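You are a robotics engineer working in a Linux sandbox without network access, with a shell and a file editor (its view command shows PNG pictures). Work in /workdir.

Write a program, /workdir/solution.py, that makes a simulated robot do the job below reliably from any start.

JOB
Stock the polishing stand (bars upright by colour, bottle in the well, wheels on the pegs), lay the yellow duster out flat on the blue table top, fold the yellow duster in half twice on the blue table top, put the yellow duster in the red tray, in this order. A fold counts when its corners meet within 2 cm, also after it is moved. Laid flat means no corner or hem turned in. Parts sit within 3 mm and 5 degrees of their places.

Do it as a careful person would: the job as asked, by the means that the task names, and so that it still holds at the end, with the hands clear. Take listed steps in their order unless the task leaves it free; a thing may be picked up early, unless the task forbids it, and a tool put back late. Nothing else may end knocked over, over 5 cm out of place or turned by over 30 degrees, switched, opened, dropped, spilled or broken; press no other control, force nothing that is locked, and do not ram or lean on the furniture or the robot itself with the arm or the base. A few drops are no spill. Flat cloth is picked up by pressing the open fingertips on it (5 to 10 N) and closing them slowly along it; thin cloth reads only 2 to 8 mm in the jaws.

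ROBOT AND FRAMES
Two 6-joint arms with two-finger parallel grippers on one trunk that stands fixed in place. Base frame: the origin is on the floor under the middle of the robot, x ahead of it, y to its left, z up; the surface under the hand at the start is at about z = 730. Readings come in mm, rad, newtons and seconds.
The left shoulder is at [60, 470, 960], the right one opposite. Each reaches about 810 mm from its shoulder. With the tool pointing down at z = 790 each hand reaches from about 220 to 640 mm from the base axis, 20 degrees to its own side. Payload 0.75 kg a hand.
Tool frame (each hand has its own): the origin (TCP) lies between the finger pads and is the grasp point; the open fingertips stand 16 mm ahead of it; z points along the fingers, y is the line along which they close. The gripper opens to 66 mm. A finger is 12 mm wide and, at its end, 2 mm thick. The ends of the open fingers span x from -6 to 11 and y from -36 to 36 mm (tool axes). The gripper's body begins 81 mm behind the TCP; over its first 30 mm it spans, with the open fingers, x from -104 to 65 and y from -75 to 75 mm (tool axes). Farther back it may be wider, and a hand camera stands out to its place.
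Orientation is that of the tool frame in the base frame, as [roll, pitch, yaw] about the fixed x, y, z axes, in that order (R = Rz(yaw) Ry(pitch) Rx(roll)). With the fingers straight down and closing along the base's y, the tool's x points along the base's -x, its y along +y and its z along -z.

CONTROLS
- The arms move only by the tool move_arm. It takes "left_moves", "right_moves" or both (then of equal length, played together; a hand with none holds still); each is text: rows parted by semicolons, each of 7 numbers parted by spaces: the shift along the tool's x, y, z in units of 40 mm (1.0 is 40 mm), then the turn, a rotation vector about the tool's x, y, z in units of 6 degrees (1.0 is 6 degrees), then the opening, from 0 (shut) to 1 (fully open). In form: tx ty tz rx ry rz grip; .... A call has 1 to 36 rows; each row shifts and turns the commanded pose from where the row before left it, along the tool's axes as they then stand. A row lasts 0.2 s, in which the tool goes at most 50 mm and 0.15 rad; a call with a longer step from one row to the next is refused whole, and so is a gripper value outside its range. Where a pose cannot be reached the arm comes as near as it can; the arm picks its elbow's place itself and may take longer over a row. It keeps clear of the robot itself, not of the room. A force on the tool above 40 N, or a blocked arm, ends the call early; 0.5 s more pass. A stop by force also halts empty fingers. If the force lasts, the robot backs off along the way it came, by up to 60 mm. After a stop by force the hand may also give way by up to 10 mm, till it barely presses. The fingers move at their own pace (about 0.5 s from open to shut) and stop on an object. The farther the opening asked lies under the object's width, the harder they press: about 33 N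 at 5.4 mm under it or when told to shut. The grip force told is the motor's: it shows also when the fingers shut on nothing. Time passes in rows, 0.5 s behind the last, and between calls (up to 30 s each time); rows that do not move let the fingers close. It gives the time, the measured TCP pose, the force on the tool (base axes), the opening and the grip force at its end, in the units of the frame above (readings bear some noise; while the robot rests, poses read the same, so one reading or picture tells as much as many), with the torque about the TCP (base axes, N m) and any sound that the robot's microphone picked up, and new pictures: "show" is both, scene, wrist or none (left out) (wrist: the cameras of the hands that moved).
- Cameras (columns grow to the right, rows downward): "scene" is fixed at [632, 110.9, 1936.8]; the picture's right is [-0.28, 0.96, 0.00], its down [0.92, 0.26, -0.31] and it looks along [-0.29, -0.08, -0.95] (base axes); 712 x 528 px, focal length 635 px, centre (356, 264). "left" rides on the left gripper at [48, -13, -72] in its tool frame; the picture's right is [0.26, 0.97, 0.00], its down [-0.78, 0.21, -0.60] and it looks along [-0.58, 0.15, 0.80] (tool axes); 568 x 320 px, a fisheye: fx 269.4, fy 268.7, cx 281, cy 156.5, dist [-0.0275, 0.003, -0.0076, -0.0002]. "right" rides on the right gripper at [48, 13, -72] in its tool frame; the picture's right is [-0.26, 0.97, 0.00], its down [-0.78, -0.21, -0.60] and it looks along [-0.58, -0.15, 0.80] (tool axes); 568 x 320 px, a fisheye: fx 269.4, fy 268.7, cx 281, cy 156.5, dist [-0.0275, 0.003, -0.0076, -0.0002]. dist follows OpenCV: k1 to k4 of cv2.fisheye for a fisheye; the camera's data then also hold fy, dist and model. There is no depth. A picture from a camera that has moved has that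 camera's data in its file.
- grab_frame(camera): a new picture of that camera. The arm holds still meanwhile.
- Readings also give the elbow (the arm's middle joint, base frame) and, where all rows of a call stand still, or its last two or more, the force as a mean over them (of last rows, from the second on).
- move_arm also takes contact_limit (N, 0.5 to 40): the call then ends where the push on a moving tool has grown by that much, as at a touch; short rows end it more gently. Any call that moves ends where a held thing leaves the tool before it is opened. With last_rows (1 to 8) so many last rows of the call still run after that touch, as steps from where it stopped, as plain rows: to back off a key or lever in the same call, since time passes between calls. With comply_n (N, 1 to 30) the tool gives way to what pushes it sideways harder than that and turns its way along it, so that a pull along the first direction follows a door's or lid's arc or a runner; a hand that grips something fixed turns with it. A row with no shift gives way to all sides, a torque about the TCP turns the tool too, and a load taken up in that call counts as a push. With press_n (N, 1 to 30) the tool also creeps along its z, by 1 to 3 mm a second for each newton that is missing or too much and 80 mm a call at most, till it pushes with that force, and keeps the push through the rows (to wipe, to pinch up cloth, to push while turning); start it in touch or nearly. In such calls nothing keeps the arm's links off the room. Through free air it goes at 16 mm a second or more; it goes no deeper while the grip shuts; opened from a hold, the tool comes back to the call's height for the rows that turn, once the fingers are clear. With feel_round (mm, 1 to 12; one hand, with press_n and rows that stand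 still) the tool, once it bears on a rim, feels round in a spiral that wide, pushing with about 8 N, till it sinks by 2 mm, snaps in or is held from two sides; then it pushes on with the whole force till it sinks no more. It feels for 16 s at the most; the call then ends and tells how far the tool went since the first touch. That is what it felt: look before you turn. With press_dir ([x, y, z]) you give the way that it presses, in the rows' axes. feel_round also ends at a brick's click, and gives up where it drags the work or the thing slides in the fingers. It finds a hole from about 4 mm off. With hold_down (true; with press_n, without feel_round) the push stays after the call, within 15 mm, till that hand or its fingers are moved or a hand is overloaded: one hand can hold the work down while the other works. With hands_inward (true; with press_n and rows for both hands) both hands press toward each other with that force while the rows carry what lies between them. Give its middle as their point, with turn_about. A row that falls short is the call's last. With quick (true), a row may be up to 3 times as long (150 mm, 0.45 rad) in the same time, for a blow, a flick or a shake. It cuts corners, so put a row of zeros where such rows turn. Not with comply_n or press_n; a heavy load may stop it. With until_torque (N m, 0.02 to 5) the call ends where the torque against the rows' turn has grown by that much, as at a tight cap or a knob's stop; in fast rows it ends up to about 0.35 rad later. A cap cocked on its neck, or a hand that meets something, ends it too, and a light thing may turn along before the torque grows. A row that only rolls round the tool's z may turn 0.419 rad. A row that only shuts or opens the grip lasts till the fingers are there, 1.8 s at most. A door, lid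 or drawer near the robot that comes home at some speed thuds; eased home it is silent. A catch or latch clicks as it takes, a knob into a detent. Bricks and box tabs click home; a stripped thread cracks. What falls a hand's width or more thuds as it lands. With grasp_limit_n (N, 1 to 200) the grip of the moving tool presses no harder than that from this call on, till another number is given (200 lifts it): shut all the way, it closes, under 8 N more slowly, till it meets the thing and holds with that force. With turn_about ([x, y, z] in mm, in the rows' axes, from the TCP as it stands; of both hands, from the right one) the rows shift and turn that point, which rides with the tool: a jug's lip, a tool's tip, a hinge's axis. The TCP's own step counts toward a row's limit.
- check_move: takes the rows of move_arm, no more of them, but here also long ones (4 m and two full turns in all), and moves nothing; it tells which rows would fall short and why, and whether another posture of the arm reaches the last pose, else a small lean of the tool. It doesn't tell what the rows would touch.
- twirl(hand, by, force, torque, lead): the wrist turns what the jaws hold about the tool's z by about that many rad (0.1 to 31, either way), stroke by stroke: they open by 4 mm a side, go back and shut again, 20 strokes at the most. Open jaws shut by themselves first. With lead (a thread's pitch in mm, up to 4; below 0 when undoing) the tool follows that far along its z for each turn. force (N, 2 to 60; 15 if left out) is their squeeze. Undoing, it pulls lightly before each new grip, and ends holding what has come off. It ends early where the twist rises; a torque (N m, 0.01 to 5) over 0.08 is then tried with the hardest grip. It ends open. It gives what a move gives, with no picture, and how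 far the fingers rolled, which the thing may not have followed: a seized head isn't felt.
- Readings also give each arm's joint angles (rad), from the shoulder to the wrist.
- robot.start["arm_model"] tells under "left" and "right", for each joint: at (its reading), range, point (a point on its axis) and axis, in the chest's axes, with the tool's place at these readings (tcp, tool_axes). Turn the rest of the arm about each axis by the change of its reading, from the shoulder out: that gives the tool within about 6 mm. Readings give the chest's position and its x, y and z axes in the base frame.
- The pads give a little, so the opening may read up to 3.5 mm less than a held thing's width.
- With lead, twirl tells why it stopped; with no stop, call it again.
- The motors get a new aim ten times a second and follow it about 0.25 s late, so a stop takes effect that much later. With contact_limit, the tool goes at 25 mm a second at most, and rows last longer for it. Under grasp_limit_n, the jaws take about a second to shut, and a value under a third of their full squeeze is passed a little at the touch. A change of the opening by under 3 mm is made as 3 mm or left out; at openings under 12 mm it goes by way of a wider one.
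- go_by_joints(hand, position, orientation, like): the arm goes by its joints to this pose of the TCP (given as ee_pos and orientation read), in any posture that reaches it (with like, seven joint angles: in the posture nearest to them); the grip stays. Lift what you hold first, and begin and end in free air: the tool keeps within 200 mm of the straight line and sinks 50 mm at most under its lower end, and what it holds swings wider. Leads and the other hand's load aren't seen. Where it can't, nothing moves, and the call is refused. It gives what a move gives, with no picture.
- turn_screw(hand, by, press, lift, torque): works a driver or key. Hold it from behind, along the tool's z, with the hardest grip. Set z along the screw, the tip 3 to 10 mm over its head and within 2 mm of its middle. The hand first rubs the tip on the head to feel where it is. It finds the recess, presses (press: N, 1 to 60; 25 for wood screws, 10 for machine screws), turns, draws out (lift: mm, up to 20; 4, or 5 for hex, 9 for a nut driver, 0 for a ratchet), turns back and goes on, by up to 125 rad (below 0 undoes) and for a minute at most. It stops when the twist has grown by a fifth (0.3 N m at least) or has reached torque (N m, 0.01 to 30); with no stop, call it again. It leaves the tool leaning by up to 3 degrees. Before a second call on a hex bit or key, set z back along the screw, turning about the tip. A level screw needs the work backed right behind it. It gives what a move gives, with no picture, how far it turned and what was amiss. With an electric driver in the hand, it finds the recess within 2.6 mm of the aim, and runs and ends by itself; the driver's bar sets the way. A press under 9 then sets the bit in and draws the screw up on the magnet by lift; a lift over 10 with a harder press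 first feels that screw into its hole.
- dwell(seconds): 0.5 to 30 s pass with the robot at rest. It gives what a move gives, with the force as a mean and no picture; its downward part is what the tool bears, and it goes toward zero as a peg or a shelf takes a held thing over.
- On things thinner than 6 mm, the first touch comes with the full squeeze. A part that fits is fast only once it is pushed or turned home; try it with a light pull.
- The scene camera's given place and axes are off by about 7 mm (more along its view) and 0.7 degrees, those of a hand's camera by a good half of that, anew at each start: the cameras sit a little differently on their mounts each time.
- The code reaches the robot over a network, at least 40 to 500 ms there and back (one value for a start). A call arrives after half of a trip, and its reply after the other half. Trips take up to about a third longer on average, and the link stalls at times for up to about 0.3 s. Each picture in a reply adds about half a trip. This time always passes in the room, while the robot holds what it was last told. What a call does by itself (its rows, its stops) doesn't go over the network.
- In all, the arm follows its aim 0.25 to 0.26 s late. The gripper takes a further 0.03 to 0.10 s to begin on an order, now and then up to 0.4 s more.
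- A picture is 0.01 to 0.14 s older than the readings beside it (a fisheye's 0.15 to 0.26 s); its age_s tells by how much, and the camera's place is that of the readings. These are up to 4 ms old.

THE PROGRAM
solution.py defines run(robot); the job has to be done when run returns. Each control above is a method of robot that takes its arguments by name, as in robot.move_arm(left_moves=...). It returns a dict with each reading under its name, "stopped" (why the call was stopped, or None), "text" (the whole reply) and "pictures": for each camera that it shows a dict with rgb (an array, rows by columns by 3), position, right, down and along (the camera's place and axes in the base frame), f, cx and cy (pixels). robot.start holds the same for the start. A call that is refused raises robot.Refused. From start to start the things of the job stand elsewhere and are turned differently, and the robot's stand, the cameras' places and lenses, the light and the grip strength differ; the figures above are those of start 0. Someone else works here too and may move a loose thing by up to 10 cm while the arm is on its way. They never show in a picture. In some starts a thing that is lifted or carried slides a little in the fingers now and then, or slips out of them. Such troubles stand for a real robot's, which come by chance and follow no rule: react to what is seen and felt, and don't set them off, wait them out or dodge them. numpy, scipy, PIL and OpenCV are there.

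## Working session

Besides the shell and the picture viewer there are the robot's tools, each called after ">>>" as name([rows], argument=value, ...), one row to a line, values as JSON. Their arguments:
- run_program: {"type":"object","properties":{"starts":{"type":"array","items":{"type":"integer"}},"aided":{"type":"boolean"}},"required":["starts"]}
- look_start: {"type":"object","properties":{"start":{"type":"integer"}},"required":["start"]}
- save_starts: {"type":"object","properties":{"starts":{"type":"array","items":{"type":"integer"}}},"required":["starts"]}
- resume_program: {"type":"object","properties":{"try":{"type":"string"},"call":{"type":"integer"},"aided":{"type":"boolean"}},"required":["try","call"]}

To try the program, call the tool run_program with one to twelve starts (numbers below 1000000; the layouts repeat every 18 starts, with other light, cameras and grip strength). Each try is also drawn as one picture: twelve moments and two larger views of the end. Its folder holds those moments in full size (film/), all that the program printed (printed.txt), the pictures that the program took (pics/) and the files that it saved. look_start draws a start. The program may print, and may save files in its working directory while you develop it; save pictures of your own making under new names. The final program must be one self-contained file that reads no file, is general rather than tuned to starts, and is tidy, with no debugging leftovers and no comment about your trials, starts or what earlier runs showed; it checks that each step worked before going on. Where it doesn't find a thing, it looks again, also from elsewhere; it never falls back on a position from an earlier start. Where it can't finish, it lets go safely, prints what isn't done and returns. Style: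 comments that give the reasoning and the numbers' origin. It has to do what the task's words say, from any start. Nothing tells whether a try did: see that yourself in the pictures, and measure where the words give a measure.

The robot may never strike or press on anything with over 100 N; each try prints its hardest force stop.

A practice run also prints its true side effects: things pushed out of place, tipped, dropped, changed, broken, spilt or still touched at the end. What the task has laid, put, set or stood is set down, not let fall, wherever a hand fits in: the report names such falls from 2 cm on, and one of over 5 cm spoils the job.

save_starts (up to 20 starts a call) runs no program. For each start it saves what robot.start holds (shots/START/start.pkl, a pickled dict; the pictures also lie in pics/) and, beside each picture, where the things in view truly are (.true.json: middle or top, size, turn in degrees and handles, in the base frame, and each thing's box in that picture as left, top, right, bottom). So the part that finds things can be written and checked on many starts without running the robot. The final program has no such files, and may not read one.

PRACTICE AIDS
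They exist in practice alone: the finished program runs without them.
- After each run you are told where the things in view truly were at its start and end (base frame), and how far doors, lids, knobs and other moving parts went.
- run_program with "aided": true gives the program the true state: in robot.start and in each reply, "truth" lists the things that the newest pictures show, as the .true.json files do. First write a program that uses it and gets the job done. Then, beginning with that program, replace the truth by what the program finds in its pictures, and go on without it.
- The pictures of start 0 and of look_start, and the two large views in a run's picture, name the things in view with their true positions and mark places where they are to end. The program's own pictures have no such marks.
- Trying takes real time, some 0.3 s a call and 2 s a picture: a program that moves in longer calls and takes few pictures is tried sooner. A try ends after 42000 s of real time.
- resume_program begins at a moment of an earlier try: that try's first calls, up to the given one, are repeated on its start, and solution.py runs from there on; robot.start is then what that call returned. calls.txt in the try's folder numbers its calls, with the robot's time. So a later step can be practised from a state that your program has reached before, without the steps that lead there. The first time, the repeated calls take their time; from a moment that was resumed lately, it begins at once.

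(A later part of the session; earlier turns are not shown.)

View /workdir/v/a.png

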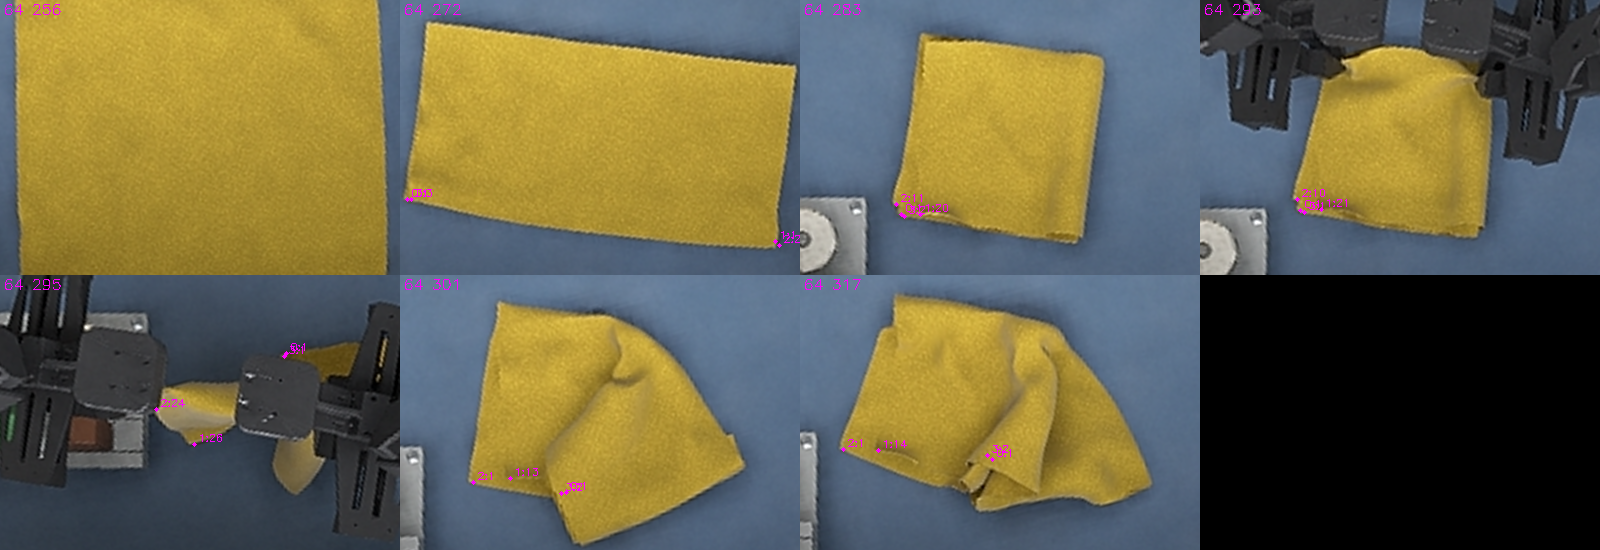

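```bash
cd /workdir; cat dev/dry.py | head -30; cd sim; cat an.py; python3 - <<'E'
import json,numpy as np
L=[json.loads(l) for l in open('j10.log')]; K='far R lead lean pitch elead elean epitch over speed late'.split()
print(K)
for t in (0,1):
    S=sorted([l for l in L if l['turn']==t],key=lambda l:l['g3'])[:35]; A=np.array([[l[k] for k in K] for l in S]); print(t,S[-1]['g3'],A.mean(0).round(),A.std(0).round())
E
```

```text
"""dry run helpers: restore a checkpoint with a fake robot that follows paths exactly"""
from off import *
import types
def restore(path):
    w=Folder.__new__(Folder); w.left=Arm.__new__(Arm); w.right=Arm.__new__(Arm); w.arms=(w.left,w.right); w.sightings=[]
    class U(pickle.Unpickler):
        def persistent_load(s,i): return Pose(i[1],i[2]) if i[0]=='Pose' else getattr(w,i[1]) if i[0]=='Arm' else Part(i[1],Pose(i[2],i[3])) if i[0]=='Part' else None
    d=U(open(path,'rb')).load(); w.__dict__.update(d['w'])
    for k,v in d['arms'].items(): getattr(w,k).__dict__.update(v)
    w.truth=d['truth']; w.log=[]
    def play(paths,openings=None,pressing=False,**o):
        for arm,path in paths.items():
            qs=np.array([arm.q]+[arm.solve(p) for p in path]); jump=np.abs(np.diff(qs,axis=0)).max()
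            if jump>0.5: print('   JUMP',arm.name,jump.round(2))
            arm.read_q=arm.solve(path[-1])-arm.offset
            if openings and arm in openings: arm.width=arm.opening=max(2.5,np.atleast_1d(openings[arm])[-1])
        w.log.append(paths)
    def still(openings,rows=1,**o):
        for arm,v in openings.items(): arm.width=arm.opening=max(2.5,np.atleast_1d(v)[-1])
    w.play=play; w.hold_still=still; w.press=lambda arm,f,way: play({arm:[arm.pose.raised(-9)]})
    return w
def note(*a):
    if a[0] not in ('pressed','pinched') or (a[0]=='pressed' and VERB): print('  ',*[('%.2f'%x if isinstance(x,float) else x) for x in a])
VERB=False
lib.note=note
import traceback; lib.traceback=traceback
import json,sys,numpy as np
R=[json.loads(l) for l in open('/workdir/sim/'+sys.argv[1]+'.log')]
if len(sys.argv)>2: R=[r for r in R if eval(sys.argv[2],{},r)]
key=sys.argv[3] if len(sys.argv)>3 else 'g3'
print(len(R),'median',np.median([r[key] for r in R]),'ok',np.mean([r[key]<20 for r in R]).round(2),'lost',sum(r[key]==99 for r in R))
for k in R[-1]:
    if k in ('g3','g2','line','top','k'): continue
    Q=[r for r in R if k in r]; v=np.array([r[k] for r in Q]); g=np.array([r[key] for r in Q]); u=np.unique(v)
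    if len(u)==1: continue
    groups=[(str(x),v==x) for x in u] if len(u)<6 else [('%.3g..%.3g'%(a,b),(v>=a)&(v<=b)) for a,b in zip(np.percentile(v,[0,25,50,75]),np.percentile(v,[25,50,75,100]))]
    print(k.ljust(7),' | '.join('%s: %.0f %d%%'%(n,np.median(g[m]),100*np.mean(g[m]<20)) for n,m in groups))
['far', 'R', 'lead', 'lean', 'pitch', 'elead', 'elean', 'epitch', 'over', 'speed', 'late']
0 16.8 [ 44. 128.  17.   9.  -2.  13.   7.  -3.   4.  23.   2.] [12. 12. 19. 17. 16. 11. 15. 17.  4.  6. 13.]
1 18.2 [ 52. 129.  14.   7.   0.  11.   4. -10.   4.  22.   1.] [11. 10. 22. 15. 16. 10. 14. 12.  4.  6. 12.]
```

```bash
cd /workdir; cat >> dev/folds.py <<'E'
def page_path(l, O, ahead, far=45, R=132, lead=0, lean=0, pitch=0, elead=0, elean=0, epitch=0, over=0, speed=20, late=0, tug=0, back=0, low=12):
    left = left_of(ahead); L = (l[:2] - O) @ left; h = angle_of(left) / DEG; rows = []
    for t in (15, 30, 50, 70, 90, 110, 130, 150, 165, 180):
        s = np.sin(t * DEG); u = t / 180; r = L + (R - 140) * s + over * u * u; f = (far + late * (2 * u - 1)) * DEG
        rows.append((*at(O + r * np.cos(t * DEG) * left + (r * s * np.sin(f) - tug * u ** 3) * ahead, low * (1 - s) + r * s * np.cos(f)), h - t - lead * s - elead * u, lean * s + elean * u, pitch * s + epitch * u))
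    if back > 1: rows.append(np.array(rows[-1]) + (*(back * left), 0, 0, 0, 0))
    return [tips_at(q[:3], *q[3:] * DEG) for q in paced([(*l, h, 0, 0), *rows], speed)[1:]]
def f2o(w, cloth, span=40., depth=10., inset=10., spy=False, **k):
    arm, (middle, ahead, size) = w.left, cloth.frame(); left = left_of(ahead)
    O, length = cloth.chord(middle - (size[0] / 2 - 25) * ahead, left, 12); O = O - (25 - depth) * ahead; L = length / 2 - inset
    w.pinch(arm, tips_at(at(O + L * left, 0), angle_of(left)), span)
    path = page_path(tips(arm), O, ahead, **k); note('room', min(arm.room(p) for p in path))
    for part in np.array_split(np.arange(len(path)), 3 if spy else 1):
        w.bear({arm: [path[i] for i in part]})
        if spy: peek(w, '')
    w.let_go(arm)
E
cd sim; python3 - <<'E'
s=open('j10.py').read(); s=s[:s.index('def turn')]
s+='''def turn(w,spy=False,**k):
    a=w.left; l,rt=w.ends; O=(l+rt)[:2]/2; ahead=-left_of(unit((l-rt)[:2])); path=page_path(l,O+rng.normal(0,1.5,2),ahead,**k)
    for part in np.array_split(np.arange(len(path)),4 if spy else 1):
        w.bear({a:[path[i] for i in part]})
        if spy: peek(w,'')
    w.let_go(a)
B=dict(far=(48,12),R=(134,8),lead=(15,20),lean=(12,15),pitch=(-3,15),elead=(12,10),elean=(8,14),epitch=(-10,14),over=(8,6),speed=(22,5),late=(2,12),tug=(0,8),back=(0,7))
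def feasible(w,a):
    ahead=rot_z(SKEW)[:2,0]
    for y in (45,135,233):
        O=np.array([327.,y]); path=page_path(at(O+138*left_of(ahead),5),O,ahead,**{**a,'speed':40})
        if min(w.left.room(p) for p in path)<0: return False
    return 12<a['speed']<36
def fit(n=320,part=0.25):
    L=[json.loads(l) for l in open(name+'.log')][-n:] if os.path.exists(name+'.log') else []
    m,sd=np.array(list(B.values()),float).T
    if len(L)<120: return m,sd
    g=np.array([l['g3'] for l in L]); k=np.array([l['k'] for l in L]); rank=np.array([np.mean(g[k==k[i]]<g[i])+0.5/np.sum(k==k[i]) for i in range(len(L))])
    A=np.array([[l[x] for x in B] for l in L])[rank<part]; return A.mean(0),np.maximum(A.std(0),0.55*sd)
def job(r,w,c,P):
    m,sd=fit()
    while True:
        a=dict(zip(B,rng.normal(m,sd).round(1).tolist()))
        if feasible(w,a): break
    P.update(a); turn(w,**a)
'''
open('j11.py','w').write(s)
E
rm -f j11.log; for i in 1 2; do nohup python3 sweep.py j11 3000 >/dev/null 2>err$i.txt & done; cd ..
cat > dev/queue.txt <<'E'
f2o(w,c,far=48,R=136,lead=15,lean=12,elead=12,elean=8,epitch=-10,over=7,speed=22); c=rel(w,'f2o')
E
echo 129_start64/ck272.pkl >> dev/resume.txt; ./b.sh main_k5; sleep 60; cat sim/err1.txt; wc -l sim/j11.log
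```

```text
19 sim/j11.log
```

>>> resume_program(try="129_start64", call=272, aided=true)

```text
start 64: the program ran to its end; ended at 687 s after 11 calls; force stops 0; side effects: none; picture: runs/130_start64/film.png
truly, at the start (base frame, mm): compound bar middle [349.0, -170.0, 766.0], turned 67.0 degrees; compound bar middle [390.0, -274.0, 766.0], turned -53.0 degrees; compound bar middle [391.0, -39.0, 766.0], turned -106.0 degrees; felt wheel middle [259.0, -108.0, 739.0], turned 2.0 degrees; felt wheel middle [256.0, -188.0, 739.0], turned 94.0 degrees; felt wheel middle [317.0, -275.0, 739.0], turned 72.0 degrees; polish bottle middle [299.0, -360.0, 770.0], turned -42.0 degrees; yellow duster middle [465.0, 96.0, 748.0], its own corners [[476.0, 79.0, 731.0], [472.0, -24.0, 731.0], [410.0, 76.0, 790.0], [486.0, 240.0, 731.0]], 27% lying open; blue table top top [442.0, 80.0, 730.0], turned 90.0 degrees; red tray top [400.0, 375.0, 734.0], turned 90.0 degrees
truly, at the end (base frame, mm): compound bar middle [512.0, -142.0, 774.0], turned 90.0 degrees; compound bar middle [512.0, -202.0, 774.0], turned 90.0 degrees; compound bar middle [512.0, -263.0, 774.0], turned -90.0 degrees; felt wheel middle [450.0, -314.0, 747.0], turned 150.0 degrees; felt wheel middle [450.0, -230.0, 747.0], turned 105.0 degrees; felt wheel middle [450.0, -146.0, 747.0], turned 43.0 degrees; polish bottle middle [511.0, -329.0, 778.0], turned -23.0 degrees; yellow duster middle [370.0, 4.0, 735.0], its own corners [[419.0, -83.0, 731.0], [447.0, -50.0, 748.0], [421.0, -80.0, 741.0], [420.0, -81.0, 732.0]], 28% lying open; blue table top top [442.0, 80.0, 730.0], turned 90.0 degrees; red tray top [400.0, 375.0, 734.0], turned 90.0 degrees; brown spares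 box left lid wing middle [282.0, -685.0, 731.0], turned to 0.0 degrees (shut 90.0, open 0.0); brown spares box lid flap middle [378.0, -587.0, 731.0], turned to 0.0 degrees (shut 90.0, open 0.0); brown spares box lid middle [378.0, -688.0, 731.0], turned to 0.0 degrees (shut 90.0, open 0.0); white tray middle [142.0, 682.0, 740.0], turned 0.0 degrees; brown spares box left back ear middle [272.0, -795.0, 731.0], turned to 0.0 degrees (shut 90.0, open 0.0); brown spares box back wall middle [378.0, -795.0, 731.0], turned to -0.0 degrees (shut 90.0, open 0.0)
truly, parts that move: brown spares box left lid wing turns from 90 (shut) to 0 (open) degrees: 0 at the start, 0 to 0 on the way, 0 at the end; brown spares box lid flap turns from 90 (shut) to 0 (open) degrees: 0 at the start, 0 to 0 on the way, 0 at the end; brown spares box lid turns from 90 (shut) to 0 (open) degrees: 0 at the start, 0 to 0 on the way, 0 at the end; brown spares box left back ear turns from 90 (shut) to 0 (open) degrees: 0 at the start, 0 to 0 on the way, 0 at the end; brown spares box back wall turns from 90 (shut) to 0 (open) degrees: -0 at the start, -0 to -0 on the way, -0 at the end; brown spares box right lid wing turns from 90 (shut) to 0 (open) degrees: 0 at the start, 0 to 0 on the way, 0 at the end
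```

```bash
cd /workdir; dev/o.sh 1; python3 dev/tv.py 4 0.6 100,100 130_start64:tag=f2o; cd sim; python3 an.py j11 | tail -15
```

```text
03:28
runs/130_start64
[272 JOB f2o(w,c,far=48,R=136,lead=15,lean=12,elead=12,elean=8,epitch=-10,over=7,speed=22); c=rel(w,'f2o')
[278 pinched left [ 0.6 -1.   3.6] [-1.7 -1.5  8.7] 6.30
[278 room 0.06
[283 = f2o [[65,-73,1],[86,-35,18],[66,-69,11],[65,-70,2]] top 28 GAP [46 43] [158. 150.] short 23 fill 0.992 -10 None
muc     0.58..0.64: 23 39% | 0.64..0.74: 28 35% | 0.74..0.83: 25 34% | 0.83..0.88: 19 61%
turn    0: 23 46% | 1: 21 40%
far     19.9..37.3: 25 36% | 37.3..43.8: 21 45% | 43.8..52.4: 19 54% | 52.4..81.9: 26 40%
R       121..131: 24 40% | 131..134: 27 31% | 134..139: 20 50% | 139..155: 21 50%
lead    -30..2.7: 27 36% | 2.7..19.7: 27 36% | 19.7..29.9: 21 50% | 29.9..61.1: 20 50%
lean    -16.8..1.8: 21 45% | 1.8..7.4: 26 40% | 7.4..12.1: 23 31% | 12.1..30.8: 23 47%
pitch   -34.6..-10.3: 26 22% | -10.3..-1: 23 40% | -1..5.4: 22 45% | 5.4..27.2: 18 68%
elead   -12.3..3.4: 26 36% | 3.4..9.3: 20 50% | 9.3..14.5: 19 63% | 14.5..32.1: 26 18%
elean   -2.5..11.4: 24 36% | 11.4..18.4: 23 40% | 18.4..25.4: 23 40% | 25.4..37.2: 19 54%
epitch  -28.6..-4: 20 50% | -4..3.8: 22 40% | 3.8..8.8: 21 47% | 8.8..32.5: 26 27%
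over    -5.6..3.2: 24 30% | 3.2..7.6: 27 22% | 7.6..11.2: 18 63% | 11.2..20.1: 19 54%
speed   12.8..19.4: 22 50% | 19.4..22.1: 20 56% | 22.1..24.2: 29 27% | 24.2..31.1: 23 36%
late    -22.8..-6.6: 21 47% | -6.6..1.3: 24 36% | 1.3..10: 20 50% | 10..38.9: 27 36%
tug     -16.9..-3.6: 23 36% | -3.6..2.3: 24 47% | 2.3..7.2: 21 50% | 7.2..20.1: 22 37%
back    -18.4..-3.8: 22 40% | -3.8..-0.8: 24 34% | -0.8..3.7: 20 50% | 3.7..21.5: 24 40%
```

View /workdir/v/a.png

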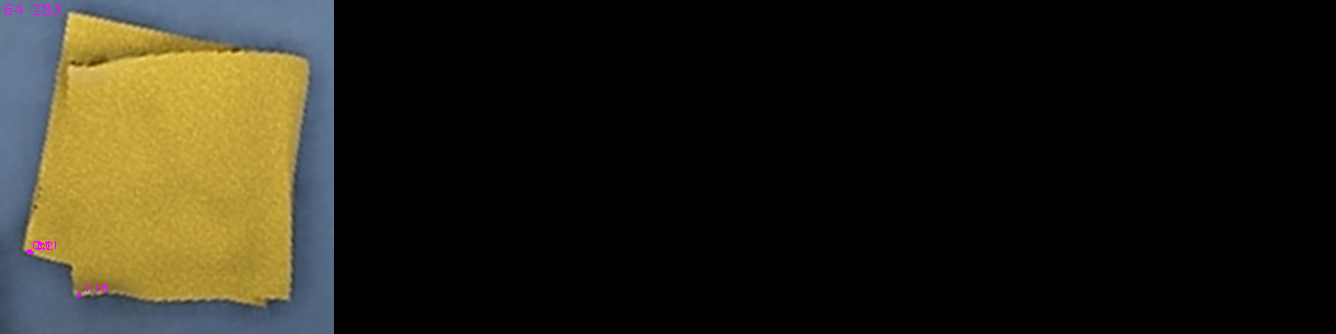

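```bash
cd /workdir; for r in 126 127 128 130; do tail -1 runs/${r}_start64/out.txt | cut -c1-20; stat -c %y runs/${r}_start64/out.txt | cut -c12-19; done; cat > dev/queue.txt <<'E'
f2o(w,c,span=32,depth=7,far=48,R=136,lead=15,lean=12,pitch=8,elead=10,elean=14,epitch=-2,over=9,speed=21); c=rel(w,'f2o')
f2o(w,c,span=32,depth=7,far=38,R=134,lead=0,lean=5,pitch=0,elead=0,elean=15,epitch=5,over=9,speed=16); c=rel(w,'f2o')
E
```

```text
[286 688s 70w] CHECK
02:31:08
[286 688s 65w] CHECK
02:49:00
[283 687s 58w] CHECK
02:50:25
[283 687s 163w] CHEC
03:28:37
```

>>> resume_program(try="129_start64", call=272, aided=true)

```text
start 64: the program ran to its end; ended at 683 s after 11 calls; force stops 0; side effects: none; picture: runs/131_start64/film.png
truly, at the start (base frame, mm): compound bar middle [349.0, -170.0, 766.0], turned 67.0 degrees; compound bar middle [390.0, -274.0, 766.0], turned -53.0 degrees; compound bar middle [391.0, -39.0, 766.0], turned -106.0 degrees; felt wheel middle [259.0, -108.0, 739.0], turned 2.0 degrees; felt wheel middle [256.0, -188.0, 739.0], turned 94.0 degrees; felt wheel middle [317.0, -275.0, 739.0], turned 72.0 degrees; polish bottle middle [299.0, -360.0, 770.0], turned -42.0 degrees; yellow duster middle [465.0, 96.0, 748.0], its own corners [[476.0, 79.0, 731.0], [472.0, -24.0, 731.0], [410.0, 76.0, 790.0], [486.0, 240.0, 731.0]], 27% lying open; blue table top top [442.0, 80.0, 730.0], turned 90.0 degrees; red tray top [400.0, 375.0, 734.0], turned 90.0 degrees
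truly, at the end (base frame, mm): compound bar middle [512.0, -142.0, 774.0], turned 90.0 degrees; compound bar middle [512.0, -202.0, 774.0], turned 90.0 degrees; compound bar middle [512.0, -263.0, 774.0], turned -90.0 degrees; felt wheel middle [450.0, -314.0, 747.0], turned 150.0 degrees; felt wheel middle [450.0, -230.0, 747.0], turned 105.0 degrees; felt wheel middle [450.0, -146.0, 747.0], turned 43.0 degrees; polish bottle middle [511.0, -329.0, 778.0], turned -23.0 degrees; yellow duster middle [371.0, -3.0, 734.0], its own corners [[422.0, -88.0, 731.0], [444.0, -60.0, 748.0], [423.0, -87.0, 740.0], [424.0, -85.0, 731.0]], 28% lying open; blue table top top [442.0, 80.0, 730.0], turned 90.0 degrees; red tray top [400.0, 375.0, 734.0], turned 90.0 degrees; brown spares box left lid wing middle [282.0, -685.0, 731.0], turned to 0.0 degrees (shut 90.0, open 0.0); brown spares box lid flap middle [378.0, -587.0, 731.0], turned to 0.0 degrees (shut 90.0, open 0.0); brown spares box lid middle [378.0, -688.0, 731.0], turned to 0.0 degrees (shut 90.0, open 0.0); white tray middle [142.0, 682.0, 740.0], turned 0.0 degrees; brown spares box left back ear middle [272.0, -795.0, 731.0], turned to 0.0 degrees (shut 90.0, open 0.0); brown spares box back wall middle [378.0, -795.0, 731.0], turned to -0.0 degrees (shut 90.0, open 0.0)
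truly, parts that move: brown spares box left lid wing turns from 90 (shut) to 0 (open) degrees: 0 at the start, 0 to 0 on the way, 0 at the end; brown spares box lid flap turns from 90 (shut) to 0 (open) degrees: 0 at the start, 0 to 0 on the way, 0 at the end; brown spares box lid turns from 90 (shut) to 0 (open) degrees: 0 at the start, 0 to 0 on the way, 0 at the end; brown spares box left back ear turns from 90 (shut) to 0 (open) degrees: 0 at the start, 0 to 0 on the way, 0 at the end; brown spares box back wall turns from 90 (shut) to 0 (open) degrees: -0 at the start, -0 to -0 on the way, -0 at the end; brown spares box right lid wing turns from 90 (shut) to 0 (open) degrees: 0 at the start, 0 to 0 on the way, 0 at the end
```

>>> resume_program(try="129_start64", call=272, aided=true)

```text
start 64: the program ran to its end; ended at 691 s after 11 calls; force stops 0; side effects: none; picture: runs/132_start64/film.png
truly, at the start (base frame, mm): compound bar middle [349.0, -170.0, 766.0], turned 67.0 degrees; compound bar middle [390.0, -274.0, 766.0], turned -53.0 degrees; compound bar middle [391.0, -39.0, 766.0], turned -106.0 degrees; felt wheel middle [259.0, -108.0, 739.0], turned 2.0 degrees; felt wheel middle [256.0, -188.0, 739.0], turned 94.0 degrees; felt wheel middle [317.0, -275.0, 739.0], turned 72.0 degrees; polish bottle middle [299.0, -360.0, 770.0], turned -42.0 degrees; yellow duster middle [465.0, 96.0, 748.0], its own corners [[476.0, 79.0, 731.0], [472.0, -24.0, 731.0], [410.0, 76.0, 790.0], [486.0, 240.0, 731.0]], 27% lying open; blue table top top [442.0, 80.0, 730.0], turned 90.0 degrees; red tray top [400.0, 375.0, 734.0], turned 90.0 degrees
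truly, at the end (base frame, mm): compound bar middle [512.0, -142.0, 774.0], turned 90.0 degrees; compound bar middle [512.0, -202.0, 774.0], turned 90.0 degrees; compound bar middle [512.0, -263.0, 774.0], turned -90.0 degrees; felt wheel middle [450.0, -314.0, 747.0], turned 150.0 degrees; felt wheel middle [450.0, -230.0, 747.0], turned 105.0 degrees; felt wheel middle [450.0, -146.0, 747.0], turned 43.0 degrees; polish bottle middle [511.0, -329.0, 778.0], turned -23.0 degrees; yellow duster middle [365.0, -1.0, 734.0], its own corners [[414.0, -87.0, 731.0], [433.0, -61.0, 751.0], [412.0, -89.0, 741.0], [416.0, -84.0, 731.0]], 27% lying open; blue table top top [442.0, 80.0, 730.0], turned 90.0 degrees; red tray top [400.0, 375.0, 734.0], turned 90.0 degrees; brown spares box left lid wing middle [282.0, -685.0, 731.0], turned to 0.0 degrees (shut 90.0, open 0.0); brown spares box lid flap middle [378.0, -587.0, 731.0], turned to 0.0 degrees (shut 90.0, open 0.0); brown spares box lid middle [378.0, -688.0, 731.0], turned to 0.0 degrees (shut 90.0, open 0.0); white tray middle [142.0, 682.0, 740.0], turned 0.0 degrees; brown spares box left back ear middle [272.0, -795.0, 731.0], turned to 0.0 degrees (shut 90.0, open 0.0); brown spares box back wall middle [378.0, -795.0, 731.0], turned to -0.0 degrees (shut 90.0, open 0.0)
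truly, parts that move: brown spares box left lid wing turns from 90 (shut) to 0 (open) degrees: 0 at the start, 0 to 0 on the way, 0 at the end; brown spares box lid flap turns from 90 (shut) to 0 (open) degrees: 0 at the start, 0 to 0 on the way, 0 at the end; brown spares box lid turns from 90 (shut) to 0 (open) degrees: 0 at the start, 0 to 0 on the way, 0 at the end; brown spares box left back ear turns from 90 (shut) to 0 (open) degrees: 0 at the start, 0 to 0 on the way, 0 at the end; brown spares box back wall turns from 90 (shut) to 0 (open) degrees: -0 at the start, -0 to -0 on the way, -0 at the end; brown spares box right lid wing turns from 90 (shut) to 0 (open) degrees: 0 at the start, 0 to 0 on the way, 0 at the end
```

```bash
cd /workdir; dev/o.sh 2; python3 dev/tv.py 4 0.6 100,100 13[12]_start64:tag=f2o; cd sim; python3 an.py j11 | head -1
```

```text
03:32
runs/131_start64
[272 JOB f2o(w,c,span=32,depth=7,far=48,R=136,lead=15,lean=12,pitch=8,elead=10,elean=14,epitch=-2,over=9,speed=21); c=rel(w,'f2o')
[278 pinched left [0.9 0.2 3.3] [-1.   0.7  9.6] 2.40
[278 room 0.23
[283 = f2o [[66,-73,1],[84,-42,18],[67,-72,10],[68,-70,1]] top 27 GAP [39 36] [155. 149.] short 15 fill 0.995 -9 None
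runs/132_start64
[272 JOB f2o(w,c,span=32,depth=7,far=38,R=134,lead=0,lean=5,pitch=0,elead=0,elean=15,epitch=5,over=9,speed=16); c=rel(w,'f2o')
[278 pinched left [2.1 0.1 3.2] [-1.3 -0.7  8.6] 7.20
[278 room 0.30
[283 = f2o [[69,-70,1],[82,-41,21],[67,-73,11],[70,-67,1]] top 26 GAP [38 35] [153. 149.] short 13 fill 0.996 -12 None
176 median 21.200000000000003 ok 0.45 lost 0
```

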